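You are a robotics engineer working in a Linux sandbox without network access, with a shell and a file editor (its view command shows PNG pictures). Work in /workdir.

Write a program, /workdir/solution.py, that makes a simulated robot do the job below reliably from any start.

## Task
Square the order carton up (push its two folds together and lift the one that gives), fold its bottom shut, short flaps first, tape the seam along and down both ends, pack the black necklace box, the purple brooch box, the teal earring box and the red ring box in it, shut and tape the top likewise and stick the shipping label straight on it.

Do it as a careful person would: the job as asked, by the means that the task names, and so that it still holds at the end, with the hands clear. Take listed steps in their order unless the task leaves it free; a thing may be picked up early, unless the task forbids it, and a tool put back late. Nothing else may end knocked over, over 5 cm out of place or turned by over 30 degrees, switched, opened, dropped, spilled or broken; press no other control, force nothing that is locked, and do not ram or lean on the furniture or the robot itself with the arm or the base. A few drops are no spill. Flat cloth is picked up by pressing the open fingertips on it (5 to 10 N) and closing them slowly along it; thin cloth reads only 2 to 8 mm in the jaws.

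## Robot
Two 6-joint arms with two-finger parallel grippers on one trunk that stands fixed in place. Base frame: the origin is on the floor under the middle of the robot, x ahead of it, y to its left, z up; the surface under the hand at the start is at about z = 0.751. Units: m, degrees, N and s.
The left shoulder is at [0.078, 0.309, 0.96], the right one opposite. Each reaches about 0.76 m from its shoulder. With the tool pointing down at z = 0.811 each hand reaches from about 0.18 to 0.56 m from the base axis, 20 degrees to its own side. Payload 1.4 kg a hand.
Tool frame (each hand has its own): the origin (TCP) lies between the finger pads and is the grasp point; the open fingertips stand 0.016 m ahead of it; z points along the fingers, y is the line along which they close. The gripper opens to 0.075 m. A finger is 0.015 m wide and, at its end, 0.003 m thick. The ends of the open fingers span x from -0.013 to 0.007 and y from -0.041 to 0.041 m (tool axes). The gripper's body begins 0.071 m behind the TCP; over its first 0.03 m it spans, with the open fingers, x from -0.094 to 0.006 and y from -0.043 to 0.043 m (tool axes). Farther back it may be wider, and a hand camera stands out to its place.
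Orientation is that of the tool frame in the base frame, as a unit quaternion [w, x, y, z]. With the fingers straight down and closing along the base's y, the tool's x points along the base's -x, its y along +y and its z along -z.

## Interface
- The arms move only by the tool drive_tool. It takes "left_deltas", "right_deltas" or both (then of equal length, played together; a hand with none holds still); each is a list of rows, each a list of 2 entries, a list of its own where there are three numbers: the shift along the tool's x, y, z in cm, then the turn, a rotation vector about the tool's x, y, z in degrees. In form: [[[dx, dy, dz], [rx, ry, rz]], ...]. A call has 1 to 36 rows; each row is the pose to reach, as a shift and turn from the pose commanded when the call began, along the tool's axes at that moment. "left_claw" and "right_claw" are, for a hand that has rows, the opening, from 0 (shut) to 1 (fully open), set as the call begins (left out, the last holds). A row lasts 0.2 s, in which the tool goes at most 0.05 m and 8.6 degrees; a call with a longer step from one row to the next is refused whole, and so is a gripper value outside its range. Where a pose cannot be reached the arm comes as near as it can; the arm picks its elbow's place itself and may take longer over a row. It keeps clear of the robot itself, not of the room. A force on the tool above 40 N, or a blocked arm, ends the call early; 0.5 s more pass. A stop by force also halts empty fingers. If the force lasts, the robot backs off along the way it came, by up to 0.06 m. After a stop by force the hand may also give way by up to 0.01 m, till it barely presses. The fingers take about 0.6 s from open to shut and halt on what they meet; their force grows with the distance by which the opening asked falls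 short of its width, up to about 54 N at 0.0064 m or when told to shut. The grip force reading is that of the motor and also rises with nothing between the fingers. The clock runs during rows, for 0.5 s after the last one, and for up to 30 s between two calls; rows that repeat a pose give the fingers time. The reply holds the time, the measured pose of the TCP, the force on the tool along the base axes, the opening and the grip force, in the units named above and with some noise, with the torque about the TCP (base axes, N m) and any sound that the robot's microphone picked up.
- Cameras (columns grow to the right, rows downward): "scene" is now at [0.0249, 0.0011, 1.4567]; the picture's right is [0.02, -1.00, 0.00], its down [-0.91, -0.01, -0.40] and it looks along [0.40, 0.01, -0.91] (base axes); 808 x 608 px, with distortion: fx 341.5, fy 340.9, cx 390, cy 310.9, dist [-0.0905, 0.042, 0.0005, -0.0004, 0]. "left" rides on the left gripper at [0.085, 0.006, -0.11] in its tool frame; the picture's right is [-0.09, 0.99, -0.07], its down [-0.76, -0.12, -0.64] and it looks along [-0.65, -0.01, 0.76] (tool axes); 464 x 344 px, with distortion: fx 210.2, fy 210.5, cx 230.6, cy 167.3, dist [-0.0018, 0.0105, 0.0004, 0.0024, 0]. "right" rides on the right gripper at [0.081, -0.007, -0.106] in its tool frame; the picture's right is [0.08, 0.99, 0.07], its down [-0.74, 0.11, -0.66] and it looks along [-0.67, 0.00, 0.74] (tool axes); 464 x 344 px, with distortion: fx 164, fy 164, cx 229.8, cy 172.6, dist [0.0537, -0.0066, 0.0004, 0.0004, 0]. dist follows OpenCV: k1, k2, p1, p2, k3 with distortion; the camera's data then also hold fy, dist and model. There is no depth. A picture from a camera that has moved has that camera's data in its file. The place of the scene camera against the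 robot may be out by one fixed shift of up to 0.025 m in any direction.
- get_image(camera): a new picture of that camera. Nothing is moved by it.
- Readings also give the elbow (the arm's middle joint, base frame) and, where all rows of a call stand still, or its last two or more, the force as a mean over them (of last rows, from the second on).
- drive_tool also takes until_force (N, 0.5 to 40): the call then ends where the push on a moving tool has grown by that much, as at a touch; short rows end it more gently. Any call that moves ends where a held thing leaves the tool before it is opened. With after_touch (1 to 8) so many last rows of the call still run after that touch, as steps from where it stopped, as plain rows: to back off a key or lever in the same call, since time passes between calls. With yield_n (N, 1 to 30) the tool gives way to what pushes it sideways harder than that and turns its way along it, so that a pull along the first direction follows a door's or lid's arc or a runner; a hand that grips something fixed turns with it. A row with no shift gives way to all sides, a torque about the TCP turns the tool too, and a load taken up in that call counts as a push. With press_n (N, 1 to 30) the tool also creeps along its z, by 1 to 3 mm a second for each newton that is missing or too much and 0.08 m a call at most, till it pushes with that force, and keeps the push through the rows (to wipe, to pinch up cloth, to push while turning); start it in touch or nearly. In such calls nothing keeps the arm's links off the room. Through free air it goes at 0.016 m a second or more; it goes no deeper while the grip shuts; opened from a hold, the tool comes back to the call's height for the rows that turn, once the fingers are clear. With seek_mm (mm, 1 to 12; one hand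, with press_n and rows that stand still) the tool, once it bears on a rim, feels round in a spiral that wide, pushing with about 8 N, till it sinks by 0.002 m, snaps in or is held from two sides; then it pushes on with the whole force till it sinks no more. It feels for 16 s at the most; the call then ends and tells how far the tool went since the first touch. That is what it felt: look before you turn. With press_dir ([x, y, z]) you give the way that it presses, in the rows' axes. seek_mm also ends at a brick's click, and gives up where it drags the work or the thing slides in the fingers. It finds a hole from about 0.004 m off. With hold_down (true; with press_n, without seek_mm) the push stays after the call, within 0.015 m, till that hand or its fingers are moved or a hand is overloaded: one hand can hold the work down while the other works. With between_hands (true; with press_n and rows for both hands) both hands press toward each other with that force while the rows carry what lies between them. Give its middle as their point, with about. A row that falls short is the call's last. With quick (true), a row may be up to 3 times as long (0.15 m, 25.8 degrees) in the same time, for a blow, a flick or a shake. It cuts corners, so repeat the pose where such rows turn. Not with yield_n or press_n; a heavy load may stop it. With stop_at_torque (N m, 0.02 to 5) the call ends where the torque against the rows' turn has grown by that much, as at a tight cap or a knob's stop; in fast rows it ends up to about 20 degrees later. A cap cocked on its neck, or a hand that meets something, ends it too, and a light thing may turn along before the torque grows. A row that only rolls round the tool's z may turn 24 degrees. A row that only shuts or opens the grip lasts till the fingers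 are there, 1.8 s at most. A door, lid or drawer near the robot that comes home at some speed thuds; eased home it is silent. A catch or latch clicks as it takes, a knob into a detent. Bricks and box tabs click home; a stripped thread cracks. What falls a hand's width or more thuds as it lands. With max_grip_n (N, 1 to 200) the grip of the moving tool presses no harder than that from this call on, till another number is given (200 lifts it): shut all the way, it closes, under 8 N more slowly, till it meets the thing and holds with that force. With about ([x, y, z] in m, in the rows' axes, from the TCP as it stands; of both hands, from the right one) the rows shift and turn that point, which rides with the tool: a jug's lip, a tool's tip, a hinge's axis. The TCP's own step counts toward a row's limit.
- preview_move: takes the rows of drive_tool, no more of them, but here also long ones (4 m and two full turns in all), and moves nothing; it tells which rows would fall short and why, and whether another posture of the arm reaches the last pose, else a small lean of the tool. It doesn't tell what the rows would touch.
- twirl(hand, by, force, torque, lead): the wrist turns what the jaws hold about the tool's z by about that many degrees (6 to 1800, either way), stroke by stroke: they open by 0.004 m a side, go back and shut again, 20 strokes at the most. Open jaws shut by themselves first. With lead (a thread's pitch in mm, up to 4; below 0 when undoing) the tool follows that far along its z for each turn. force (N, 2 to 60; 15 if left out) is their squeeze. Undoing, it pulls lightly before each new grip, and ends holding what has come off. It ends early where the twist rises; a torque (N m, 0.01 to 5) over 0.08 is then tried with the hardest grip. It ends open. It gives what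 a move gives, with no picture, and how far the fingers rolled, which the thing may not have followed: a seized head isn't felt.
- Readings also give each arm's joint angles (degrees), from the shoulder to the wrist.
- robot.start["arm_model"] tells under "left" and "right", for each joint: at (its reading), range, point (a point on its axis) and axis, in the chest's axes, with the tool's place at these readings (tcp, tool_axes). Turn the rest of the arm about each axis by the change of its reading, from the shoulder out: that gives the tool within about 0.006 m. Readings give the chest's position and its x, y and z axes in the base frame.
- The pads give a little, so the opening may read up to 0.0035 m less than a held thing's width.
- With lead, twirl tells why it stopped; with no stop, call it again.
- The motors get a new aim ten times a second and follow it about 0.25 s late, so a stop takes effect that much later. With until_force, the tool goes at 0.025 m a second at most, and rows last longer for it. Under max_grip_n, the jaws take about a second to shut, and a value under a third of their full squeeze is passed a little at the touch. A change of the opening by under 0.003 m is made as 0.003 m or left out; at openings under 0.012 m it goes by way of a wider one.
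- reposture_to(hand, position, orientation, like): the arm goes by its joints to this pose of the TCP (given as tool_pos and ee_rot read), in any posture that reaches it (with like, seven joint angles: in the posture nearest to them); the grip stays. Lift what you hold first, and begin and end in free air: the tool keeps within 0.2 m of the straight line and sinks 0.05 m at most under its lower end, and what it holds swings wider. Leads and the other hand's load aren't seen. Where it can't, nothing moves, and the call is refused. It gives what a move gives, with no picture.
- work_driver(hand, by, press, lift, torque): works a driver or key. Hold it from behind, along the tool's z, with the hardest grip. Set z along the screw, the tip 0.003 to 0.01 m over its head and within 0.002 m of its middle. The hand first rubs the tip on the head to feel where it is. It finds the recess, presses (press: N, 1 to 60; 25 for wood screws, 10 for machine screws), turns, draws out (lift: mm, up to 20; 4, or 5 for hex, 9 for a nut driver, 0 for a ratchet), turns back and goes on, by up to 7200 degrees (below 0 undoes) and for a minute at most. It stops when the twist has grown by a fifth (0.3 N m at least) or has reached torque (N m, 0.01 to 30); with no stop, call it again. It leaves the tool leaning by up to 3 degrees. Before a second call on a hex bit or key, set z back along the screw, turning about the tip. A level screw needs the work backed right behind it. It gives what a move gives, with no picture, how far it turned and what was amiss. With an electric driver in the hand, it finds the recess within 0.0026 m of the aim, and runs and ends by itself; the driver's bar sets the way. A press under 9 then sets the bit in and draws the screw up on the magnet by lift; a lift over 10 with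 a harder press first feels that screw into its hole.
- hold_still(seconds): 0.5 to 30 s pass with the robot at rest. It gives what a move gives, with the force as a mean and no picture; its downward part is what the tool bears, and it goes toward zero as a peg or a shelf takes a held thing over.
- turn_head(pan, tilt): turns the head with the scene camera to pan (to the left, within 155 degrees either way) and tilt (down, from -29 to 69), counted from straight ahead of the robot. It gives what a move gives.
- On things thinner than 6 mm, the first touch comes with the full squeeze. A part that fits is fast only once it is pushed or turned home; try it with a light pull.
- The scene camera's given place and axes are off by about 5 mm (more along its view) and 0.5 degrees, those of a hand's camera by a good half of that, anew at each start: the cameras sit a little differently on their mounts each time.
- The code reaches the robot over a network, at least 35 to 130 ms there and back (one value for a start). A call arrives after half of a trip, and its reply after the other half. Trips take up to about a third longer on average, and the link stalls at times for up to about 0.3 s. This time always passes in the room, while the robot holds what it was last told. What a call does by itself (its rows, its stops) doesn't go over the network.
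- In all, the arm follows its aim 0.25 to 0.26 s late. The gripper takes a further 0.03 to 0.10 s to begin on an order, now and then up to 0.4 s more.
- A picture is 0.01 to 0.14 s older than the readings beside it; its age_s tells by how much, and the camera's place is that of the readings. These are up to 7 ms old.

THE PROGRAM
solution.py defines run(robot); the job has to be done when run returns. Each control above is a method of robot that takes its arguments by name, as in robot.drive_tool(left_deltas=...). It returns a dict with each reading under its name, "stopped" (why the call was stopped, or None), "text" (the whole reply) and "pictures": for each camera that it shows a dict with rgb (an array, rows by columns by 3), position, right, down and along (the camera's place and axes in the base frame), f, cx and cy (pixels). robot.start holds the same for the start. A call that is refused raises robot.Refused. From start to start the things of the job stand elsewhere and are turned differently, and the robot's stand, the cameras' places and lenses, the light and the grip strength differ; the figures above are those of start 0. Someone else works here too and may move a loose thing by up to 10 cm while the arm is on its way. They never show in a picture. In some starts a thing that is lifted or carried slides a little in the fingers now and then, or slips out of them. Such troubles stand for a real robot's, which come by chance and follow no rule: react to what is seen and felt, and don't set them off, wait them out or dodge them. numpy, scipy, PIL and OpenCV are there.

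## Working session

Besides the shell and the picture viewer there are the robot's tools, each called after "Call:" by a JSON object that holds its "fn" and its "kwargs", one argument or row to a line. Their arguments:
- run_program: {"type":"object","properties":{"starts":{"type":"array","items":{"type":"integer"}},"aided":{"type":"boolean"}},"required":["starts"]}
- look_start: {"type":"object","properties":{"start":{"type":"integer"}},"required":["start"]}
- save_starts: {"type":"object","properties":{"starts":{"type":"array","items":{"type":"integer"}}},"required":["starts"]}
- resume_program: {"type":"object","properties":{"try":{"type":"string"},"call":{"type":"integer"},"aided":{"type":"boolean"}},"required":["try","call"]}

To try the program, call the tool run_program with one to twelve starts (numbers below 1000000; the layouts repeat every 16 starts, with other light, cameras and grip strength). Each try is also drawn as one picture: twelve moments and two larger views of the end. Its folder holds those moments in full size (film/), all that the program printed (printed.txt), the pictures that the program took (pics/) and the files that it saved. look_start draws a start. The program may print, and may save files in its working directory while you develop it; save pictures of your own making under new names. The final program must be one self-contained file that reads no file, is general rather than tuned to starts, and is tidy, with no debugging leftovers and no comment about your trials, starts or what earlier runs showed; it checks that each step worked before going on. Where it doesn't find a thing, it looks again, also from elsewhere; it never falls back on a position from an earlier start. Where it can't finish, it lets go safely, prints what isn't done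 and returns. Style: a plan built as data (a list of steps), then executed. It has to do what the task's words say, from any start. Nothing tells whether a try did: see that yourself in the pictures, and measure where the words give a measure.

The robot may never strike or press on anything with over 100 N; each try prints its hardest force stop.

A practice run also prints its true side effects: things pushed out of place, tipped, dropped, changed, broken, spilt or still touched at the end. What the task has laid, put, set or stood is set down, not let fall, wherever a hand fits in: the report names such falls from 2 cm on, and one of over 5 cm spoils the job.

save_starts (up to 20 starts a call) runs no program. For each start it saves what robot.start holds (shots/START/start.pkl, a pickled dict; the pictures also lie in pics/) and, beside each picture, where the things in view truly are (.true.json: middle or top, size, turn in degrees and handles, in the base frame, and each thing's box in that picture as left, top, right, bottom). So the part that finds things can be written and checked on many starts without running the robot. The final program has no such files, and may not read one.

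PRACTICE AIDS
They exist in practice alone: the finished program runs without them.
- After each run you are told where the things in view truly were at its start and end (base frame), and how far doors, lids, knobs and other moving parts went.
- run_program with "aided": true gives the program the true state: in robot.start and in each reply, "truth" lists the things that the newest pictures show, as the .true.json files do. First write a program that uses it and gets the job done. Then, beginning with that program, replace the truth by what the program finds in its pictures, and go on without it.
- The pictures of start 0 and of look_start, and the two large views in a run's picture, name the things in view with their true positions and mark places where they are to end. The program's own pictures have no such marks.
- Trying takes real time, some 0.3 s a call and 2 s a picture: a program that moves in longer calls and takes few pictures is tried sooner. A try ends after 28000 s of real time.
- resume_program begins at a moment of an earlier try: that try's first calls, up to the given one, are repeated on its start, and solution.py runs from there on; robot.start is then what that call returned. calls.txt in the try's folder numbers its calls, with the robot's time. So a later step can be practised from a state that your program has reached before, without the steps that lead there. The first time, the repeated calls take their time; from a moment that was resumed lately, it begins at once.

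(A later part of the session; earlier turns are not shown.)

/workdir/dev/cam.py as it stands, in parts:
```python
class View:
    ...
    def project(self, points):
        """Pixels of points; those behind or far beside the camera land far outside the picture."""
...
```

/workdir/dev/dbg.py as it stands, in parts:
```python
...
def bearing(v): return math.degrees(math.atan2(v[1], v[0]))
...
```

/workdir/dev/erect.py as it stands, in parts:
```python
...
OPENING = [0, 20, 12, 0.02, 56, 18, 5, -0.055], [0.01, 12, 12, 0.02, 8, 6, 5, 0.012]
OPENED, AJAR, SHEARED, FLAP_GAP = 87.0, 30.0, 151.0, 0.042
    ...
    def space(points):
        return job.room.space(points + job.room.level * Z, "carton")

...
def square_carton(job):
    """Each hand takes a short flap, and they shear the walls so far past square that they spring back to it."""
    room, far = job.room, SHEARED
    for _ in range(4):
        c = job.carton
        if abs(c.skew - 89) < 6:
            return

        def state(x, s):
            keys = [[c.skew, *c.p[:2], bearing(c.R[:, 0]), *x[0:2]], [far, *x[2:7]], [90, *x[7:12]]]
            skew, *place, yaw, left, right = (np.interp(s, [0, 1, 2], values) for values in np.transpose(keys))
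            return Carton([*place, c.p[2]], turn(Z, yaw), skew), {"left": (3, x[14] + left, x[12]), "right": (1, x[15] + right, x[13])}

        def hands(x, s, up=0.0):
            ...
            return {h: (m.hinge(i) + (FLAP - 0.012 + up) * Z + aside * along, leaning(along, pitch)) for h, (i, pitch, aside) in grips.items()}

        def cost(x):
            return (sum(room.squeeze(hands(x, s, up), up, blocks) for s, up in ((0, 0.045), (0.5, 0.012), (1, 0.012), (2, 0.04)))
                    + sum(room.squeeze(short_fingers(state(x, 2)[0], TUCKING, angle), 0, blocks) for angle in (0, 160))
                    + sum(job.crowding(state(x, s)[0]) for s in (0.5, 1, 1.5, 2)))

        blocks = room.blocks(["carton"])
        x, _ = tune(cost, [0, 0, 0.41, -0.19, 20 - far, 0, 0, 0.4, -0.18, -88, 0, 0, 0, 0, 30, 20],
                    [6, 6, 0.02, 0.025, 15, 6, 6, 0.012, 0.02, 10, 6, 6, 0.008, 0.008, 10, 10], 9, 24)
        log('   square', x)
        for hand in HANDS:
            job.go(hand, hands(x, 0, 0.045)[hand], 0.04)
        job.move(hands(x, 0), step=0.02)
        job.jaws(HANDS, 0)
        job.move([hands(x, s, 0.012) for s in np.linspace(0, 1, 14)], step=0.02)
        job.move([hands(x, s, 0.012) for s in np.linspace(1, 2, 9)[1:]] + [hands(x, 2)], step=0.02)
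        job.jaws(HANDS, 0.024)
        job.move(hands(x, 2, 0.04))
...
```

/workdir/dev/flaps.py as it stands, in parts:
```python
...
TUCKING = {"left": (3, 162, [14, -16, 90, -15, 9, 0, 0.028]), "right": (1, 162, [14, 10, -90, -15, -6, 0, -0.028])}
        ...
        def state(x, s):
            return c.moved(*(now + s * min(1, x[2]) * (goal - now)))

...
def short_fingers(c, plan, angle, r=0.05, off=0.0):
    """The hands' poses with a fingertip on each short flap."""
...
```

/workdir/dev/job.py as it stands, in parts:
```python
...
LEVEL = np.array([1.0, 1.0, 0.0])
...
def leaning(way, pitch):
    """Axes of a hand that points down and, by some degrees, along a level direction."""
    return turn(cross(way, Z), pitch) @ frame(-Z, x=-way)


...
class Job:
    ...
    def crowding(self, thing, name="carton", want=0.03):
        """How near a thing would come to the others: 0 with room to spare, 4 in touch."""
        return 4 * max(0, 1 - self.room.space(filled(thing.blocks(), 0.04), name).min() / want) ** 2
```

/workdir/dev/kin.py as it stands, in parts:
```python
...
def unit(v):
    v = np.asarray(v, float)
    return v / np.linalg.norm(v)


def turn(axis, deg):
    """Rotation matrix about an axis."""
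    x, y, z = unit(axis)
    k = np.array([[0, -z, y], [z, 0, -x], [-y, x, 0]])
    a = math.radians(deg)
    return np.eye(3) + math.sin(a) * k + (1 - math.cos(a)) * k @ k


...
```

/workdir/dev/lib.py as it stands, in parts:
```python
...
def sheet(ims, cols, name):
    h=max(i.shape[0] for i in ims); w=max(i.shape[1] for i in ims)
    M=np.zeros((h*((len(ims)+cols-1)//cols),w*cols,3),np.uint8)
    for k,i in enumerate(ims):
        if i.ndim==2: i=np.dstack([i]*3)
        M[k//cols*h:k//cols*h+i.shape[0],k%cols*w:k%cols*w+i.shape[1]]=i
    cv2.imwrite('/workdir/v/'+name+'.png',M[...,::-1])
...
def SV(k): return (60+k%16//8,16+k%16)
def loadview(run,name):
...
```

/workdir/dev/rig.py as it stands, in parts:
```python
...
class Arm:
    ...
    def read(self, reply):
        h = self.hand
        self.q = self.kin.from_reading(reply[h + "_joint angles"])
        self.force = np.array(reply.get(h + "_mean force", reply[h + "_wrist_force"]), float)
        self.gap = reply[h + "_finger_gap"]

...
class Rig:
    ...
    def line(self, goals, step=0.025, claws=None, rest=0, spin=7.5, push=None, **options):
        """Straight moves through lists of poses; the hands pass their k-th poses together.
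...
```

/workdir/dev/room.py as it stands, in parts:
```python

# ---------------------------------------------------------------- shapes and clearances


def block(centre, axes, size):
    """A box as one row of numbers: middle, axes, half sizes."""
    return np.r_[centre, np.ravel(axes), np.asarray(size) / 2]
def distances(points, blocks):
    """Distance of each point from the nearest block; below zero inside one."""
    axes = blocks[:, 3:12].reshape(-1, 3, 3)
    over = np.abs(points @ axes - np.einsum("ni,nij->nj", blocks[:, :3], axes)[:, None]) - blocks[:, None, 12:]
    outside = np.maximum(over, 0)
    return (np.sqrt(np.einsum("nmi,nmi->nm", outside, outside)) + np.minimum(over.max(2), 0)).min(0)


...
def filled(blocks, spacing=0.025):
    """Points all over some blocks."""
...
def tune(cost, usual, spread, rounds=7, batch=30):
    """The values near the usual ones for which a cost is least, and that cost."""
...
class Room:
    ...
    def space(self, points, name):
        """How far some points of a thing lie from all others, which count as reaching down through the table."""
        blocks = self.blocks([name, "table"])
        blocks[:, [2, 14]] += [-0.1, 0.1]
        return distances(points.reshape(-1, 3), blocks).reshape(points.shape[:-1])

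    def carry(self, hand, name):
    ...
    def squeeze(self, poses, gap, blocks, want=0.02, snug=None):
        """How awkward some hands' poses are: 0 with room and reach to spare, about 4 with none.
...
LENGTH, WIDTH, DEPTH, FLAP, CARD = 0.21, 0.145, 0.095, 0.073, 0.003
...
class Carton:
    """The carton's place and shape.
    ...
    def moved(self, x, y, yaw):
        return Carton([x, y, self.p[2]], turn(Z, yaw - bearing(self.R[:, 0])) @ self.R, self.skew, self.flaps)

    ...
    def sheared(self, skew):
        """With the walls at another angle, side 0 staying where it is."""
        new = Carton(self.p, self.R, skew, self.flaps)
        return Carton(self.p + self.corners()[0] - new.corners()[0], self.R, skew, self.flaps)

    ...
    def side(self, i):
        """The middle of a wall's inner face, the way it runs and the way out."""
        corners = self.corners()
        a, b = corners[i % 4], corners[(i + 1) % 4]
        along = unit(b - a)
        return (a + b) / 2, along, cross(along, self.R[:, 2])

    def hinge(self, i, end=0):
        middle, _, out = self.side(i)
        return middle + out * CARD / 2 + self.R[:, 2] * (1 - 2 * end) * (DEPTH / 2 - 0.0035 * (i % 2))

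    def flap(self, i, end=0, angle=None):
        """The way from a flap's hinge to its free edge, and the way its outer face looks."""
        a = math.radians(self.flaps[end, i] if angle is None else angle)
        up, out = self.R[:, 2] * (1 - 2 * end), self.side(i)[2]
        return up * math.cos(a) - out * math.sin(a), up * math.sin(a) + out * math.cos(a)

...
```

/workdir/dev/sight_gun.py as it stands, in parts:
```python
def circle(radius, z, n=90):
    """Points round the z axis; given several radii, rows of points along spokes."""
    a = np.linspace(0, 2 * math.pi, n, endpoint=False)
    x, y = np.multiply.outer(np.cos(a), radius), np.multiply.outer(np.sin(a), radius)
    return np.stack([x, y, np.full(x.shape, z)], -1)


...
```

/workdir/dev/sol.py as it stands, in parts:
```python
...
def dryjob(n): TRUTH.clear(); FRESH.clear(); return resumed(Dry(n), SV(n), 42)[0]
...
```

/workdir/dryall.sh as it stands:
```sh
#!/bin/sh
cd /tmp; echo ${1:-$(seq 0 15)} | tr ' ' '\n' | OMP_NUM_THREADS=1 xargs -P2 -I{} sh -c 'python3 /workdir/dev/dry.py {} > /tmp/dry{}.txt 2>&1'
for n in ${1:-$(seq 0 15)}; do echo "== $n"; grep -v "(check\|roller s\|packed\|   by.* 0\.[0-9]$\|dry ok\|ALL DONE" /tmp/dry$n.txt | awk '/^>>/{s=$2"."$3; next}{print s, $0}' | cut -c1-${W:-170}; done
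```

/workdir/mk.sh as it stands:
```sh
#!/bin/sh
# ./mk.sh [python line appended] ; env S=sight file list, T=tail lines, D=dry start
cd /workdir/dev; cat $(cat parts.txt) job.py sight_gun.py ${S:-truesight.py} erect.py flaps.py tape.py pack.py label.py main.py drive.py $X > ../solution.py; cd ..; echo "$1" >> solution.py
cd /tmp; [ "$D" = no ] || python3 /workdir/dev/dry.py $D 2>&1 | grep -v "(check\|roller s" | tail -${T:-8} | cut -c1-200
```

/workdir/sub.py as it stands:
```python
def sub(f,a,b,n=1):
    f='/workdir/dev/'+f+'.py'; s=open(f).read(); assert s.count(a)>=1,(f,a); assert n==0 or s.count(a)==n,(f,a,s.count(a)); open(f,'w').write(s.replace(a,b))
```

```bash
cd /workdir && cat dev/lib.py dev/sol.py dev/cam.py; sed -n 1,200p dev/calib.py
```

```text
# offline helper: loads the dev pieces into one namespace
import os, pickle, json, glob, sys
for _f in open('/workdir/dev/parts.txt').read().split():
    exec(compile(open('/workdir/dev/'+_f).read(), '/workdir/dev/'+_f, 'exec'))
def draw(im, view, segs, col=(0,255,0), sc=1):
    for a,b in segs:
        px=view.project(np.linspace(a,b,12))
        if np.abs(px).max()<3000: cv2.polylines(im,[np.round(((px+0.5)*sc-0.5)*16).astype(np.int32)],False,col,1,cv2.LINE_AA,4)
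def big(view, sc=1):
    return cv2.resize(view.rgb,None,fx=sc,fy=sc,interpolation=cv2.INTER_CUBIC)
def sheet(ims, cols, name):
    h=max(i.shape[0] for i in ims); w=max(i.shape[1] for i in ims)
    M=np.zeros((h*((len(ims)+cols-1)//cols),w*cols,3),np.uint8)
    for k,i in enumerate(ims):
        if i.ndim==2: i=np.dstack([i]*3)
        M[k//cols*h:k//cols*h+i.shape[0],k%cols*w:k%cols*w+i.shape[1]]=i
    cv2.imwrite('/workdir/v/'+name+'.png',M[...,::-1])
def loop(P): return [(P[i],P[(i+1)%len(P)]) for i in range(len(P))]
def truth_of(s):
    d={}
    for k in (s%16,s%16+16):
      for c in ['scene','left','right']:
        for t in json.load(open(f'/workdir/shots/{k}/pics/000_{c}.true.json'))['things']: d[t['name']]=t
    return d
def load(f): return pickle.load(open(f,'rb'))
def rundir(n): return '/workdir/runs/%03d_start%d'%n if isinstance(n,tuple) else glob.glob('/workdir/runs/%03d_*'%n)[0]
def SV(k): return (60+k%16//8,16+k%16)
def loadview(run,name):
    f=rundir(run)+'/'+name; d=load(f+'.pkl'); v=View.__new__(View); v.__dict__.update(d['view']); v.rgb=np.ascontiguousarray(cv2.imread(f+'.png')[...,::-1]); v.name=name
    v.truth={t['name']:t for t in d['truth'] or []}; v.arms={}
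    for h in HANDS:
        a=Arm.__new__(Arm); a.__dict__.update(d['arms'][h]); a.kin=Kinematics(h); v.arms[h]=a
    if v.camera in HANDS and len(v.reading)==2:
        a=v.arms[v.camera]; (p0,R0),(pq,Rq),(p1,R1)=a.kin.pose(v.reading[0]),a.kin.pose(a.q),v.tool
        p=p0+R0@R1.T@(v.p-p1); R=R0@R1.T@v.R; v.p=p1+R1@Rq.T@(p-pq); v.R=R1@Rq.T@R
    return v
def viewnames(run): return sorted((os.path.basename(f)[:-4] for f in glob.glob(rundir(run)+'/[0-9]*[lrs].pkl')),key=lambda s:int(s[:-1]))
def loadcalls(run):
    out=[]
    with open(rundir(run)+'/calls.pkl','rb') as f:
        while True:
            try: out.append(pickle.load(f))
            except EOFError: return out
class FakeRobot:
    class Refused(Exception): pass
    def __init__(s,n=0): s.start=load(f'/workdir/shots/{n}/start.pkl')
def ortho(v, o, e1, e2, r1, r2, res=0.0003):
    A,B=np.meshgrid(np.arange(r1[0],r1[1],res), np.arange(r2[1],r2[0],-res))
    px=v.project(o+A[...,None]*e1+B[...,None]*e2).astype(np.float32)
    im=cv2.remap(v.rgb,px,None,cv2.INTER_CUBIC)
    im=(255*(im/255.)**0.7).astype(np.uint8)
    for a in np.arange(math.ceil(r1[0]*100),r1[1]*100):
        for b in np.arange(math.ceil(r2[0]*100),r2[1]*100):
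            p=(int((a/100-r1[0])/res),int((r2[1]-b/100)/res)); cv2.circle(im,p,2 if a%5==0 and b%5==0 else 1,(0,255,0) if a%5==0 or b%5==0 else (0,160,255),-1)
            if a%5==0 and b%5==0: cv2.putText(im,'%d,%d'%(a,b),p,0,0.4,(255,255,255))
    return im
# offline: load solution.py and the dry robot into this namespace
exec(open('/workdir/dev/dry.py').read().split("r = Dry(")[0].replace("S = runpy.run_path('/workdir/solution.py'); globals().update({k: v for k, v in S.items() if not k.startswith('__')})", "exec(compile(open('/workdir/solution.py').read(), '/workdir/solution.py', 'exec'))"))
exec('import glob\ndef draw' + open('/workdir/dev/lib.py').read().split('def draw')[1])
def dryjob(n): TRUTH.clear(); FRESH.clear(); return resumed(Dry(n), SV(n), 42)[0]
def teleport(job):
    def go(hand, goal, claw=None):
        a = job.arm[hand]; a.want = a.q = a.joints(goal) if isinstance(goal, tuple) else np.array(goal, float); a.sent = job.rig.robot._r.pose[hand] = a.kin.pose(a.q)
        if claw is not None: job.rig.grip({hand: claw})
    job.room.go = go


class View:
    """One picture with its lens and its place."""

    def __init__(self, pic):
        self.rgb = np.ascontiguousarray(pic["rgb"], np.uint8)
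        self.p = np.array(pic["position"], float)
        u, _, vt = np.linalg.svd(np.column_stack([pic["right"], pic["down"], pic["along"]]))
        self.R = u @ vt
        self.given = self.p, self.R
        self.f = np.array([pic["f"], pic.get("fy", pic["f"])], float)
        self.c = np.array([pic["cx"], pic["cy"]], float)
        self.dist = np.array(pic.get("dist", np.zeros(5)), float)

    def project(self, points):
        """Pixels of points; those behind or far beside the camera land far outside the picture."""
        local = (np.asarray(points, float) - self.p) @ self.R
        depth = np.maximum(local[..., 2], 1e-3)
        x, y = local[..., 0] / depth, local[..., 1] / depth
        k1, k2, p1, p2, k3 = self.dist
        r2 = np.minimum(x * x + y * y, 3.5)
        s = 1 + r2 * (k1 + r2 * (k2 + r2 * k3))
        a, b = np.clip(x, -2, 2), np.clip(y, -2, 2)
        return np.stack([x * s + 2 * p1 * a * b + p2 * (r2 + 2 * a * a),
                         y * s + p1 * (r2 + 2 * b * b) + 2 * p2 * a * b], -1) * self.f + self.c

    def rays(self, pixels):
        pixels = np.asarray(pixels, float)
        K = np.array([[self.f[0], 0, self.c[0]], [0, self.f[1], self.c[1]], [0, 0, 1]])
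        n = cv2.undistortPointsIter(pixels.reshape(-1, 1, 2), K, self.dist, None, None, (cv2.TERM_CRITERIA_COUNT, 25, 0))
        return (np.c_[n.reshape(-1, 2), np.ones(len(n))] @ self.R.T).reshape(pixels.shape[:-1] + (3,))

    def on_level(self, pixels, z):
        d = self.rays(pixels)
        return self.p + d * ((z - self.p[2]) / d[..., 2:])

    def inside(self, pixels, border=2):
        h, w = self.rgb.shape[:2]
        return ((pixels[..., 0] >= border) & (pixels[..., 0] < w - 1 - border)
                & (pixels[..., 1] >= border) & (pixels[..., 1] < h - 1 - border))


def sample(image, pixels):
    """Image values between the pixels."""
    grid = np.asarray(pixels, np.float32)
    flat = grid.reshape(-1, grid.shape[-2], 2)
    return cv2.remap(image, flat, None, cv2.INTER_LINEAR, borderMode=cv2.BORDER_REPLICATE).reshape(grid.shape[:-1] + image.shape[2:])


def colour_planes(view):
    """The picture as lightness and two colour differences, which shadows change little."""
    if not hasattr(view, "planes"):
        r, g, b = np.log(cv2.GaussianBlur(view.rgb.astype(np.float32), (0, 0), 0.6) + 12).transpose(2, 0, 1)
        view.planes = np.dstack([0.3 * r + 0.5 * g + 0.2 * b, r - g, (r + g) / 2 - b])
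    return view.planes


def strung(segments, counts=None, spacing=0.005):
    """Points along segments (n x 2 x 3), their directions, and how many each segment got."""
    segments = np.asarray(segments, float)
    runs = segments[:, 1] - segments[:, 0]
    lengths = np.linalg.norm(runs, axis=1)
    if counts is None:
        counts = np.maximum(1, np.round(lengths / spacing)).astype(int)
    owner = np.repeat(np.arange(len(counts)), counts)
    share = (np.arange(len(owner)) - np.repeat(np.cumsum(counts) - counts, counts) + 0.5) / counts[owner]
    return segments[owner, 0] + share[:, None] * runs[owner], (runs / lengths[:, None])[owner], counts


def edge_profile(view, points, directions, reach, mix):
    """How sharply the picture changes across the expected edges, within reach pixels of them."""
    pixels = view.project(points)
    along = view.project(points + 1e-4 * directions) - pixels
    along /= np.linalg.norm(along, axis=1, keepdims=True) + 1e-12
    normal = along[:, ::-1] * [1, -1]
    offsets = np.arange(-reach - 1, reach + 1.1, 0.5)
    strip = pixels[:, None] + offsets[:, None] * normal[:, None]
    values = sum(sample(colour_planes(view), strip + s * along[:, None]) for s in (-1.2, 0, 1.2)) / 3
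    return pixels, normal, offsets[2:-2], np.linalg.norm((values[:, 4:] - values[:, :-4]) * mix, axis=2)


def fit_edges(views, model, x, spread, reaches=(6, 4, 3, 2, 2), seen=None, mix=(1, 2, 2), faint=0.05, spacing=0.005):
    """Move a wire model onto the pictures' edges.

    model(x, view) gives the segments, seen(x, view, points) which points of them show.
    Returns the parameters and the share of visible points that lie on an edge.
    """
    x, spread = np.array(x, float), np.array(spread, float)
    first, share = x.copy(), 0.0
    for reach in reaches:
        slopes, misses, weights = [], [], []
        for view in views:
            points, directions, counts = strung(model(x, view), spacing=spacing)
            pixels, normal, offsets, strength = edge_profile(view, points, directions, reach, mix)
            rows = np.arange(len(points))
            inner = strength[:, 1:-1]
            peaks = np.where((inner >= strength[:, :-2]) & (inner >= strength[:, 2:]), inner, 0)
            k = (np.sqrt(peaks) * np.exp(-0.5 * (offsets[1:-1] / reach) ** 2)).argmax(1)
            low, top, high = strength[rows, k], strength[rows, k + 1], strength[rows, k + 2]
            shown = view.inside(pixels) & (seen(x, view, points) if seen else True)
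            moved = [view.project(strung(model(x + 0.01 * e, view), counts)[0]) - pixels for e in np.diag(spread)]
            slopes.append(100 * np.sum(np.array(moved) * normal, 2).T[shown])
            misses.append((offsets[k + 1] + np.clip(0.25 * (high - low) / (2 * top - low - high + 1e-9), -0.25, 0.25))[shown])
            weights.append(np.clip(peaks[rows, k] / faint - 1, 0, 1)[shown])
        slope, miss, weight = np.vstack(slopes), np.concatenate(misses), np.concatenate(weights)
        step = np.zeros(len(x))
        for scale in (reach, reach / 2, reach / 3, reach / 4):
            w = weight / (1 + ((miss - slope @ step) / scale) ** 2) ** 2 / 2
            step = np.linalg.solve((slope.T * w) @ slope + np.eye(len(x)), (slope.T * w) @ miss - (x - first) / spread)
        x += step * spread
        share = float(np.sum(weight * (np.abs(miss - slope @ step) < 1)) / max(len(miss), 12))
    return x, share


# ---------------------------------------------------------------- self-calibration

MIRROR = np.array([-1, 1, 1, 1, -1, -1])
SURVEY = np.array([[15, 25, 66, 80, 6, 6], [-17, 25, 55, 82, 14, -60], [8, 8, 98, 52, -12, -80],
                   [27, -15, 138, 20, -22, -23], [37, -4, 116, 35, -29, 15], [11, 38, 58, 82, -2, 87],
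                   [-14, 12, 100, 42, 35, 80], [-32, 0, 142, 4, 59, 50], [-32, 0, 108, 45, 32, -20]], float)
ASIDE = np.array([-70.0, 8, 90, 75, 0, 0])


def both(q):
    return {"left": q * MIRROR, "right": q}


def features(view):
    """Directions (camera axes) and descriptors of the picture's spots, the gripper left out."""
    spots, words = cv2.SIFT_create(1500, contrastThreshold=0.015).detectAndCompute(cv2.cvtColor(view.rgb, cv2.COLOR_RGB2GRAY), None)
    rays = view.rays(np.array([s.pt for s in spots]) - 0.25)
    rays /= np.linalg.norm(rays, axis=1, keepdims=True)
    return rays @ view.R, np.sqrt(words / words.sum(1, keepdims=True))


def skew(a, b, base):
    """Angle by which two rays from the ends of a base line miss each other."""
    spread = np.sum(np.cross(a, base) ** 2 + np.cross(b, base) ** 2, -1)
    return np.sum(np.cross(a, b) * base, -1) / np.sqrt(spread + 1e-12)


def match_views(views):
    found = [features(v) for v in views]
    pairs = []
    for i, j in zip(*np.triu_indices(len(views), 1)):
        alike = found[i][1] @ found[j][1].T
        own, other = np.arange(len(alike)), alike.argmax(1)
        best, mutual = alike[own, other].copy(), alike.argmax(0)[other] == own
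        alike[own, other] = 0
        keep = mutual & (1 - best < 0.65 * (1 - alike.max(1)))
        a, b = found[i][0][keep], found[j][0][other[keep]]
        ra, rb, base = a @ views[i].R.T, b @ views[j].R.T, unit(views[j].p - views[i].p)
        keep = (np.abs(skew(ra, rb, base)) < 0.1) & (ra @ base > rb @ base - 0.1)
        if views[i].camera == views[j].camera:
            keep &= np.linalg.norm(a - b, axis=1) > 0.02
        if keep.sum() > 3:
            pairs.append(np.c_[np.tile([i, j], (keep.sum(), 1)), a[keep], b[keep]])
    pairs = np.vstack(pairs)
    return pairs[:, 0].astype(int), pairs[:, 1].astype(int), pairs[:, 2:5], pairs[:, 5:]


def calibrate(rig, views):
    """Find the joints' zero errors and the cameras' seats that make all pictures agree.

    Returns the points of the room that the pictures have in common.
    """
    i, j, a, b = match_views(views)
    seat = [0.002] * 3 + [0.25] * 3
    zero = [0.4, 0.4, 0.4, 2.5, 2.5, 3.0]
    spread = np.array(zero + seat + zero + seat + [0.01] * 3 + [0.6] * 3 + [0.003] * 6)
    slack = np.tile([0.0004] * 3 + [0.07] * 3, len(views))
    shared, size = len(spread), len(spread) + len(slack)

    def places(x):
        errors = (x[:shared] * spread).reshape(6, 6)
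        for k, h in enumerate(HANDS):
            rig.arm[h].set_errors(errors[2 * k], errors[5, 3 * k:3 * k + 3])
            rig.mount[h] = errors[2 * k + 1]
        rig.mount["scene"] = errors[4]
        for v in views:
            rig.correct(v)
        return np.array([np.r_[v.p, rotvec(v.R @ v.given[1].T)] for v in views]) + (x[shared:] * slack).reshape(-1, 6)

    given = np.array([v.given[1] for v in views])

    def lines(first, second):
        return (np.einsum("nij,nj->ni", (from_rotvec(first[:, 3:]) @ given)[i], a),
                np.einsum("nij,nj->ni", (from_rotvec(second[:, 3:]) @ given)[j], b), second[j, :3] - first[i, :3])

    x, nudges = np.zeros(size), 1e-5 * np.eye(6)
    cells = np.repeat(np.arange(len(i)), 12), (np.c_[i, j].repeat(6, 1) * 6 + np.arange(12) % 6).ravel()
    for k, scale in enumerate([0.05, 0.03, 0.03, 0.02, 0.012, 0.008, 0.005, 0.005, 0.003, 0.003] + [0.002] * 20):
        if k in (0, 10):
            moved = np.stack([(places(x + 0.01 * e) - places(x - 0.01 * e)).ravel() / 0.02 for e in np.eye(size)[:shared]], 1)
            chain = np.c_[moved, np.diag(slack)]
        at = places(x)
        miss = skew(*lines(at, at))
        slope = np.stack([skew(*lines(at + e, at)) for e in nudges] + [skew(*lines(at, at + e)) for e in nudges], 1)
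        weight = 1 / (1 + (miss / scale) ** 2) / scale
        slope = csr_matrix((((slope - miss[:, None]) * 1e5 * weight[:, None]).ravel(), cells), shape=(len(i), len(slack)))
        x -= np.linalg.solve(chain.T @ (slope.T @ slope).toarray() @ chain + np.eye(size), chain.T @ (slope.T @ (weight * miss)) + x)
    at = places(x)
    rig.debug = x[shared:].reshape(-1, 6), slope, at
    ra, rb, base = lines(at, at)
    across = np.cross(ra, rb)
    good = (np.abs(skew(ra, rb, base)) < 0.003) & (np.linalg.norm(across, axis=1) > 0.3)
    reach = np.sum(np.cross(base, rb) * across, 1) / (np.sum(across ** 2, 1) + 1e-12)
    return (at[i, :3] + ra * reach[:, None])[good & (reach > 0.1)]


def table_height(points):
    """The level at which most points near the robot lie."""
    z = points[(points[:, 0] > 0.2) & (points[:, 0] < 0.75) & (np.abs(points[:, 1]) < 0.6), 2]
    levels = np.arange(0.725, 0.775, 0.0002)
    return levels[np.exp(-0.5 * ((z[:, None] - levels) / 0.0012) ** 2).sum(0).argmax()]


def survey(rig):
    views = []
    rig.take(rig.robot.turn_head(pan=-12, tilt=58))
    for q in SURVEY:
        rig.swing(both(q))
        rig.take(rig.robot.hold_still(seconds=0.5))
        views += [rig.look(h) for h in HANDS]
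    rig.swing(both(ASIDE))
    views.append(rig.look("scene"))
    return views, calibrate(rig, views)


def backdrop(points):
    """The leaflet's slanted plane, behind which the table's machines stand, as a block."""
    points = points[(points[:, 2] > table_height(points) + 0.03) & (points[:, 0] > 0.55)]
    dice, best = np.random.default_rng(0), []
    for _ in range(300):
        a, b, c = dice.choice(points, 3, replace=False)
        normal = cross(b - a, c - a)
        best = max(best, points[np.abs((points - a) @ normal) < 0.005 * np.linalg.norm(normal)], key=len)
    normal = np.linalg.svd(best - best.mean(0), full_matrices=False)[2][2]
    R = frame(Z - normal[2] * normal, x=normal * np.sign(normal[0]))
    return block(best.mean(0) + 0.19 * R[:, 0], R, [0.4, 3, 0.8])
```

```bash
cd /workdir && cat > /tmp/t1.py <<'EOF'
exec(open('/workdir/dev/sol.py').read())
ims=[]
for n in (2,5,10,14,7,0,1,9):
    job=dryjob(n); v=loadview(SV(n),'039s'); z=job.room.level
    res=0.0022
    A,B=np.meshgrid(np.arange(0.3,-0.72,-res),np.arange(0.85,0.12,-res))
    im=cv2.remap(v.rgb,v.project(np.dstack([B,A,0*A+z])).astype(np.float32),None,cv2.INTER_LINEAR)
    b=job.room.things['back'][0]; R=b[3:12].reshape(3,3); f=b[:3]-0.2*R[:,0]; f=f+R[:,2]*(z-f[2])/R[2,2]; w=unit(R[:,0]*LEVEL)
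    P=lambda p:(int((0.3-p[1])/res),int((0.85-p[0])/res))
    for d in (0,0.45,0.5):
        cv2.line(im,P(f-d*w-R[:,1]),P(f-d*w+R[:,1]),(0,255,0),1)
    for x in np.arange(0.2,0.8,0.1):
        for y in np.arange(-0.6,0.3,0.1): cv2.circle(im,P((x,y)),3 if abs(x-.4)+abs(y+.2)<.01 else 1,(0,255,255),-1)
    cv2.putText(im,str(n),(5,20),0,0.7,(255,255,255),2); ims.append(im); print(n,bearing(w))
sheet(ims,4,'m')
EOF
python3 /tmp/t1.py
```

```text
2 -3.7198779868952205
5 -6.746754721765298
10 -8.314690777567629
14 -7.216285004477315
7 4.2470293484371
0 -7.837947610620059
1 -5.686668686337206
9 0.4906680119401497
```

View /workdir/v/m.png

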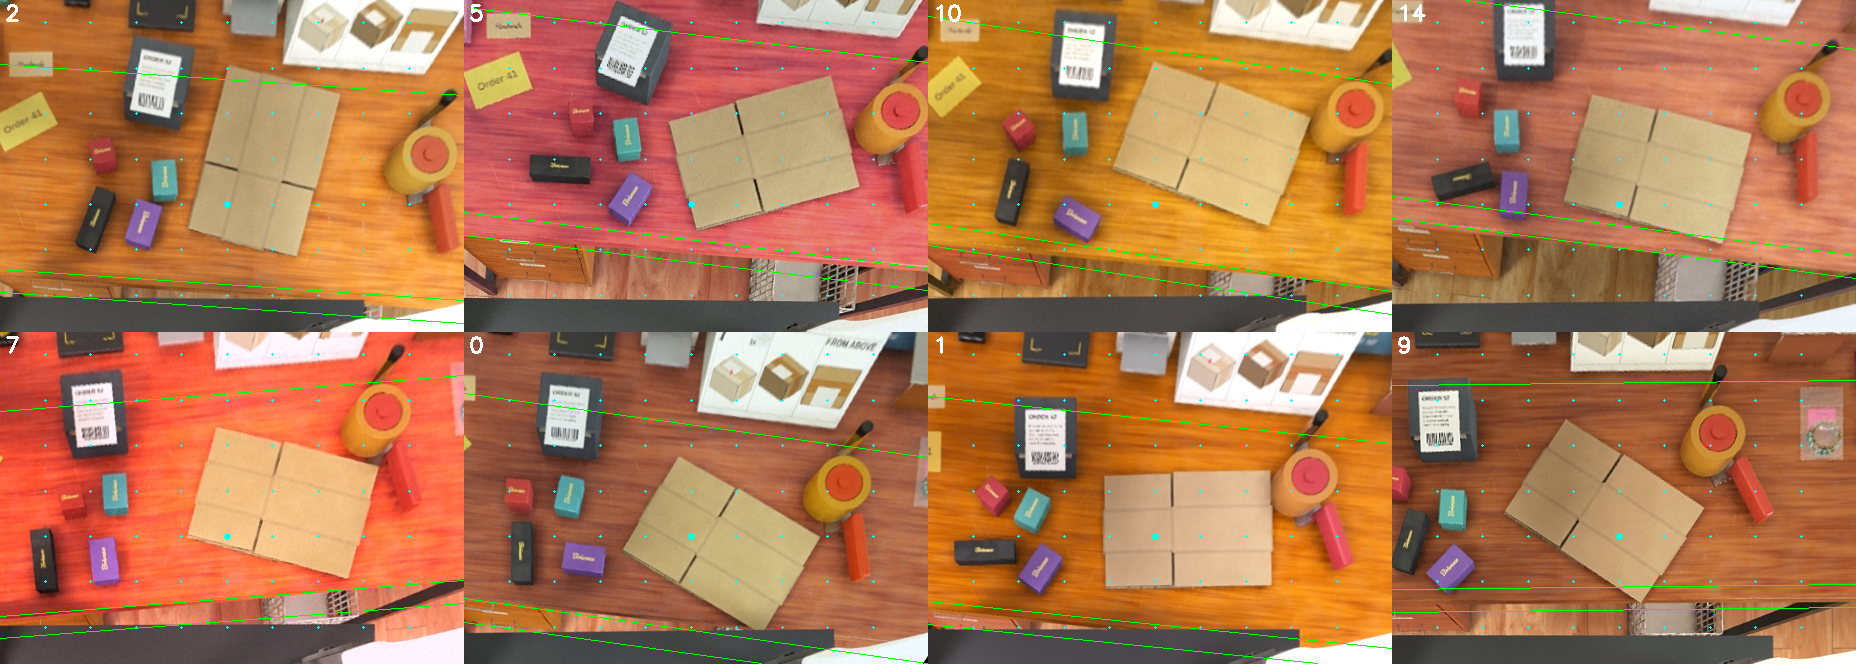

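```bash
cd /workdir && cat > /tmp/e.py <<'EOF'
from sub import sub
sub('room', '''        """How far some points of a thing lie from all others, which count as reaching down through the table."""
        blocks = self.blocks([name, "table"])
        blocks[:, [2, 14]] += [-0.1, 0.1]
        return distances(points.reshape(-1, 3), blocks).reshape(points.shape[:-1])
''', '''        """How far some points of a thing lie from the void before the table and from all other things, taken to reach far down."""
        blocks, (back,) = self.blocks([name, "table"]), self.things["back"]
        blocks[:, [2, 14]] += [-0.1, 0.1]
        normal = back[3:12:3]
        before = (back[12] - (points * [1, 1, 0] + self.level * Z - back[:3]) @ normal) / np.hypot(*normal[:2])
        return np.minimum(distances(points.reshape(-1, 3), blocks).reshape(before.shape), TABLE_DEPTH + 0.025 - before)
''')
sub('room', '''# ---------------------------------------------------------------- shapes and clearances

''', '''# ---------------------------------------------------------------- shapes and clearances

TABLE_DEPTH = 0.478

''')
sub('erect', '''for angle in (0, 160))
                    + sum(job.crowding(state(x, s)[0]) for s in (0.5, 1, 1.5, 2)))''', '''for angle in (0, 140))
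                    + 4 * sum(job.crowding(state(x, s)[0], want=0.022) for s in (0.5, 1, 1.5, 2)))''')
sub('erect', '''        x, _ = tune(cost, [0, 0, 0.41, -0.19, 20 - far, 0, 0, 0.4, -0.18, -88, 0, 0, 0, 0, 30, 20],
                    [6, 6, 0.02, 0.025, 15, 6, 6, 0.012, 0.02, 10, 6, 6, 0.008, 0.008, 10, 10], 9, 24)
''', '''        x, _ = tune(cost, [45, 28, 0, 0, 0, 0, 0, 0, *goal + [0, 0, 100 - far]], [12, 12, 6, 6, 6, 6, 0.008, 0.008, 0.02, 0.025, 12], 8, 24)
''')
sub('erect', '''            keys = [[c.skew, *c.p[:2], bearing(c.R[:, 0]), *x[0:2]], [far, *x[2:7]], [90, *x[7:12]]]
            skew, *place, yaw, left, right = (np.interp(s, [0, 1, 2], values) for values in np.transpose(keys))
            return Carton([*place, c.p[2]], turn(Z, yaw), skew), {"left": (3, x[14] + left, x[12]), "right": (1, x[15] + right, x[13])}
''', '''            keys = [[c.skew, *c.place, *x[:2]], [far, *x[8:], *x[:2] + x[2:4]], [90, *goal, *x[:2] + x[4:6]]]
            skew, *place, yaw, left, right = (np.interp(s, [0, 1, 2], values) for values in np.transpose(keys))
            return Carton([*place, c.p[2]], turn(Z, yaw), skew), {"left": (3, left, x[6]), "right": (1, right, x[7])}
''')
sub('erect', '''                    + sum(room.squeeze(short_fingers(state(x, 2)[0], TUCKING, angle), 0, blocks) for angle in (0, 140))
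                    + 4 * sum(job.crowding(state(x, s)[0], want=0.022) for s in (0.5, 1, 1.5, 2)))

        blocks = room.blocks(["carton"])
''', '''                    + 3 * sum(job.crowding(state(x, s)[0], want=0.02) for s in (0.5, 1, 1.5)))

''')
sub('erect', '''    room, far = job.room, SHEARED
''', '''    room, far, blocks = job.room, SHEARED, job.room.blocks(["carton"])

    def awkward(place):
        square = job.carton.sheared(90).moved(*place)
        return 4 * job.crowding(square, want=0.022) + sum(room.squeeze(short_fingers(square, TUCKING, a), 0, blocks) for a in (0, 145))

    goal, _ = tune(awkward, [0.4, -0.18, -90], [0.015, 0.03, 10], 8, 24)
''')
EOF
PYTHONPATH=. python3 /tmp/e.py; ./mk.sh "UNTIL=(3,2)" >/dev/null; V=1 ./dryall.sh "2 5 10 14 7 3" | grep "==\|tune square\|tune fold_sh\|WATCH\|Error\|TROU\| by " | cut -c1-170
```

```text
== 2
1.0 TROUBLE place_flat_carton the flat carton does not get to a free place [1466] raise Trouble("the flat carton does not get to a free place")
== 5
2.0 TROUBLE stand_carton_up the left arm is too short for a move [1531, 1195] job.move({"left": way[2:-1]})
== 10
2.0 TROUBLE stand_carton_up the left arm is too short for a move [1531, 1195] job.move({"left": way[2:-1]})
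== 14
2.0 TROUBLE stand_carton_up the left arm is too short for a move [1531, 1195] job.move({"left": way[2:-1]})
== 7
2.0 TROUBLE stand_carton_up the left arm is too short for a move [1531, 1195] job.move({"left": way[2:-1]})
== 3
2.0 TROUBLE stand_carton_up the left arm is too short for a move [1531, 1195] job.move({"left": way[2:-1]})
```

```bash
cd /workdir && cat > /tmp/e.py <<'EOF'
from sub import sub
sub('room', '''(back[12] - (points * [1, 1, 0] + self.level * Z - back[:3]) @ normal)''', '''((back[:3] - points * [1, 1, 0] - self.level * Z) @ normal - back[12])''')
EOF
PYTHONPATH=. python3 /tmp/e.py; ./mk.sh "UNTIL=(3,2)" >/dev/null; V=1 ./dryall.sh "2 5 10 14 7 3" | grep "==\|tune square\|tune fold_sh\|WATCH\|Error\|TROU\| by " | cut -c1-170
```

```text
== 2
1.0    WATCH r>teal 7@1461
1.1    WATCH l>teal 9@1498 l>label1@1484 l>feede5@1494
2.1   tune square_carton [0.321 -0.209 -100] 2.7 1:lm8,arms8
2.1   tune square_carton [65 38 7 6 -2 7 0.01 -0.009 0.362 -0.246 -154] 0.0 
3.0   tune fold_short_flaps [17 -17 97 -14 12 -0.807 0.025] 0.2 
3.0   tune fold_short_flaps [15 13 -92 -15 -5 1 -0.027] 0.0 
== 5
1.1    WATCH r>gun5@1488
2.1   tune square_carton [0.376 -0.102 -96] 0.7 
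2.1   tune square_carton [53 31 -2 1 -0.614 7 0.006 -0.005 0.377 -0.077 -117] 61.9 0:arms14
3.0   tune fold_short_flaps [15 -13 92 -15 8 3 0.027] 0.0 
3.0   tune fold_short_flaps [14 10 -90 -15 -6 0 -0.028] 0.0 
== 10
1.1    WATCH r>gun6@1488
2.1   tune square_carton [0.342 -0.188 -97] 1.9 1:arms9
2.1   tune square_carton [79 35 12 -7 0.249 2 0.003 -0.008 0.404 -0.212 -143] 0.1 
3.0   tune fold_short_flaps [17 -16 90 -14 11 2 0.031] 0.0 
3.0   tune fold_short_flaps [14 10 -90 -15 -6 0 -0.028] 0.0 
== 14
2.1   tune square_carton [0.406 -0.137 -97] 0.4 
2.1   tune square_carton [81 28 10 -8 -0.9 -3 0.001 -0.014 0.456 -0.143 -131] 0.2 
3.0   tune fold_short_flaps [14 -14 93 -14 9 3 0.027] 0.0 
3.0   tune fold_short_flaps [14 10 -90 -15 -6 0 -0.028] 0.0 
== 7
2.1   tune square_carton [0.393 -0.138 -97] 0.4 
2.1   tune square_carton [52 38 7 3 5 -4 -0.007 -0.002 0.407 -0.14 -138] 0.0 
3.0   tune fold_short_flaps [15 -16 98 -14 10 0.074 0.027] 0.0 
3.0   tune fold_short_flaps [14 10 -90 -15 -6 0 -0.028] 0.0 
== 3
2.1   tune square_carton [0.4 -0.155 -99] 0.4 
2.1   tune square_carton [54 28 -0.475 0.113 3 -1 0.004 -0.013 0.434 -0.121 -137] 0.0 
3.0   tune fold_short_flaps [15 -14 96 -15 9 -0.216 0.03] 0.0 
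3.0   tune fold_short_flaps [14 10 -90 -15 -6 0 -0.028] 0.0 
```

```bash
cd /workdir && cat > /tmp/e.py <<'EOF'
from sub import sub
sub('job', '''        return 4 * max(0, 1 - self.room.space(filled(thing.blocks(), 0.04), name).min() / want) ** 2''', '''        shell = filled(thing.blocks(), 0.04)
        return 4 * max(0, 1 - self.room.space(np.vstack([shell, (shell[::2] + thing.p) / 2]), name).min() / want) ** 2''')
sub('erect', '''def opening_cost(''', '''def flap_pinch(c, side, pitch, aside=0.0, up=0.0, way=1):
    """A hand's pose with the edge of an upright flap between its fingers."""
    along = c.side(side)[1] * way
    return c.hinge(side) + (FLAP - 0.012) * c.flap(side)[0] + up * Z + aside * along, leaning(along, min(pitch, 66))


def opening_cost(''')
sub('erect', '''            along = m.side(1)[1]
            return {h: (m.hinge(i) + (FLAP - 0.012 + up) * Z + aside * along, leaning(along, pitch)) for h, (i, pitch, aside) in grips.items()}
''', '''            return {h: flap_pinch(m, *grip, up) for h, grip in grips.items()}
''')
sub('erect', '''        return sum(room.squeeze({"left": pose}, FLAP_GAP, blocks, 0.015) for pose in way) + job.crowding(end)
''', '''        return (sum(room.squeeze({"left": pose}, FLAP_GAP, blocks, 0.015) for pose in way) + 2 * job.crowding(end)
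                + room.squeeze({"left": flap_pinch(end, 3, 55, up=0.045), "right": flap_pinch(end, 1, 30, up=0.045)}, 0.04, blocks) / 2)
''')
sub('erect', '''0.43, -0.2, -50], [*OPENING[1][4:], 0.025, 0.03, 15], 6, 20)''', '''0.41, -0.19, -65], [*OPENING[1][4:], 0.025, 0.03, 12], 7, 20)''')
sub('flaps', '''            m = state(x, s)
            along = m.side(side)[1] * way
            return {hand: (m.hinge(side) + (FLAP - 0.013) * m.flap(side)[0] + up * Z + x[1] * along, leaning(along, x[0]))}
''', '''            return {hand: flap_pinch(state(x, s), side, *x[:2], up, way)}
''')
sub('flaps', 'range(-45, 76, 10)', 'range(-45, 66, 10)')
EOF
PYTHONPATH=. python3 /tmp/e.py; ./mk.sh "UNTIL=(3,2)" >/dev/null; V=1 ./dryall.sh "2 5 10 14 7 3" | grep "==\|tune square\|tune stand\|WATCH\|Error\|TROU\| by " | cut -c1-170
```

```text
== 2
1.0    WATCH r>teal 7@1468
1.1    WATCH l>teal 9@1505 l>label1@1491 l>feede5@1501
2.0   tune stand_carton_up [59 18 2 -0.055 0.366 -0.117 -51] 103.5 7:lm-65
2.1   tune square_carton [0.321 -0.209 -100] 2.7 1:lm8,arms8
2.1   tune square_carton [-6 22 -8 -18 -7 12 0.023 -0.021 0.332 -0.144 -151] 175.1 0:lm-20 1:lm-17 2:lm-5 3:lm-6
2.1    WATCH arms-33@1581 lm-20@1579
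== 5
1.1    WATCH r>gun5@1495
2.0   tune stand_carton_up [69 22 0.734 -0.059 0.435 -0.071 -33] 108.6 1:lm6 7:lm-66
2.1   tune square_carton [0.376 -0.102 -96] 0.7 
2.1   tune square_carton [-13 35 3 -10 17 26 -0.01 -0.009 0.369 -0.087 -116] 146.7 0:lm-12 1:lm2 2:lm-3 3:lm-26
2.1    WATCH arms7@1578 lm-26@1584
== 10
1.1    WATCH r>gun6@1495
2.0   tune stand_carton_up [39 25 8 -0.038 0.378 -0.086 -59] 100.6 7:lm-63
2.1   tune square_carton [0.342 -0.188 -97] 1.9 1:arms9
2.1   tune square_carton [-20 31 2 -8 11 19 -0.007 -0.018 0.352 -0.129 -120] 179.2 0:lm-37 1:lm-7 2:lm-9 3:lm-10
2.1    WATCH lm-37@1579
== 14
2.0   tune stand_carton_up [61 32 4 -0.075 0.421 -0.098 25] 31.0 5:lm5 7:lm3,rm-6
2.0    WATCH lm-0@1542
2.1   tune square_carton [0.406 -0.137 -97] 0.4 
2.1   tune square_carton [10 37 -2 -7 -10 10 -0.005 0.018 0.421 -0.131 -96] 327.1 0:lm-57,rm6 1:lm-6 2:lm-32 3:lm-28
2.1 TROUBLE square_carton the left arm is too short for a move [1578, 1203] job.go(hand, hands(x, 0, 0.045)[hand], 0.04)
== 7
2.0   tune stand_carton_up [53 26 9 -0.045 0.381 -0.085 -52] 82.5 0:l>robot8 7:lm-63
2.0    WATCH l>robot8@1536
2.1   tune square_carton [0.393 -0.138 -97] 0.4 
2.1   tune square_carton [-8 20 -19 7 5 15 0.003 -0.01 0.36 -0.098 -130] 133.3 0:lm-31 1:lm-13 2:arms5 3:lm-22
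2.1    WATCH arms2@1581 lm-31@1579
== 3
2.0   tune stand_carton_up [72 28 18 -0.067 0.431 -0.089 -39] 89.8 7:lm-67
2.1   tune square_carton [0.4 -0.155 -99] 0.4 
2.1   tune square_carton [-8 31 -1 -5 1 13 0.001 -0.008 0.397 -0.087 -115] 83.6 0:lm-16 1:lm1 2:lm-0 3:lm-21
2.1    WATCH lm-21@1582
```

```bash
cd /workdir && cat > /tmp/e.py <<'EOF'
from sub import sub
sub('job', '''(shell[::2] + thing.p) / 2]''', '''shell + (thing.p - shell) * LEVEL / 2]''')
sub('erect', '''def flap_pinch(c, side, pitch, aside=0.0, up=0.0, way=1):''', '''def flap_pinch(c, side, way, pitch, aside=0.0, up=0.0):''')
sub('erect', '''(3, left, x[6]), "right": (1, right, x[7])''', '''(3, -1, left, x[6]), "right": (1, 1, right, x[7])''')
sub('erect', '''flap_pinch(end, 3, 55, up=0.045), "right": flap_pinch(end, 1, 30, up=0.045)''', '''flap_pinch(end, 3, -1, 55, 0, 0.045), "right": flap_pinch(end, 1, 1, 30, 0, 0.045)''')
sub('flaps', '''side, *x[:2], up, way)''', '''side, way, *x[:2], up)''')
EOF
PYTHONPATH=. python3 /tmp/e.py; ./mk.sh "UNTIL=(3,2)" >/dev/null; V=1 ./dryall.sh "2 5 10 14 7 3" | grep "==\|tune square\|tune stand\|WATCH\|Error\|TROU\| by " | cut -c1-170
```

```text
== 2
1.0    WATCH r>teal 7@1468
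1.1    WATCH l>teal 9@1505 l>label1@1491 l>feede5@1501
2.0   tune stand_carton_up [60 16 5 -0.06 0.405 -0.189 -44] 0.0 
2.1   tune square_carton [0.321 -0.209 -100] 2.7 1:lm8,arms8
2.1   tune square_carton [76 43 2 -1 0.064 4 0.003 0.002 0.357 -0.243 -165] 1.2 2:lm8
== 5
1.1    WATCH r>gun5@1495
2.0   tune stand_carton_up [76 13 14 -0.079 0.456 -0.193 -43] 0.1 
2.1   tune square_carton [0.35 -0.2 -97] 12.5 1:lm4,arms7
2.1   tune square_carton [62 27 9 -21 -3 -9 -0.011 0.01 0.448 -0.209 -146] 29.4 2:lm-8
2.1 TROUBLE square_carton the left arm is too short for a move [1581, 1195] job.move([hands(x, s, 0.012) for s in np.linspace(0, 1, 14)], step=0.02)
== 10
1.1    WATCH r>gun6@1495
2.0   tune stand_carton_up [63 18 3 -0.066 0.408 -0.214 -61] 0.0 
2.1   tune square_carton [0.342 -0.188 -97] 1.9 1:arms9
2.1   tune square_carton [62 41 8 3 -7 12 -0 -0.007 0.403 -0.178 -139] 0.0 
== 14
2.0   tune stand_carton_up [64 25 9 -0.07 0.462 -0.176 -64] 0.0 
2.1   tune square_carton [0.406 -0.137 -97] 0.4 
2.1   tune square_carton [50 38 9 -7 3 10 0.011 -0.01 0.456 -0.112 -131] 0.4 
== 7
2.0   tune stand_carton_up [61 20 13 -0.06 0.398 -0.188 -70] 0.0 
2.1   tune square_carton [0.393 -0.138 -97] 0.4 
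2.1   tune square_carton [54 37 2 -2 0.048 -2 -0 -0 0.416 -0.132 -139] 0.0 
== 3
2.0   tune stand_carton_up [61 25 13 -0.052 0.411 -0.182 -65] 0.0 
2.1   tune square_carton [0.4 -0.155 -99] 0.4 
2.1   tune square_carton [58 30 2 -1 -2 2 0.007 -0.011 0.426 -0.147 -143] 0.0 
```

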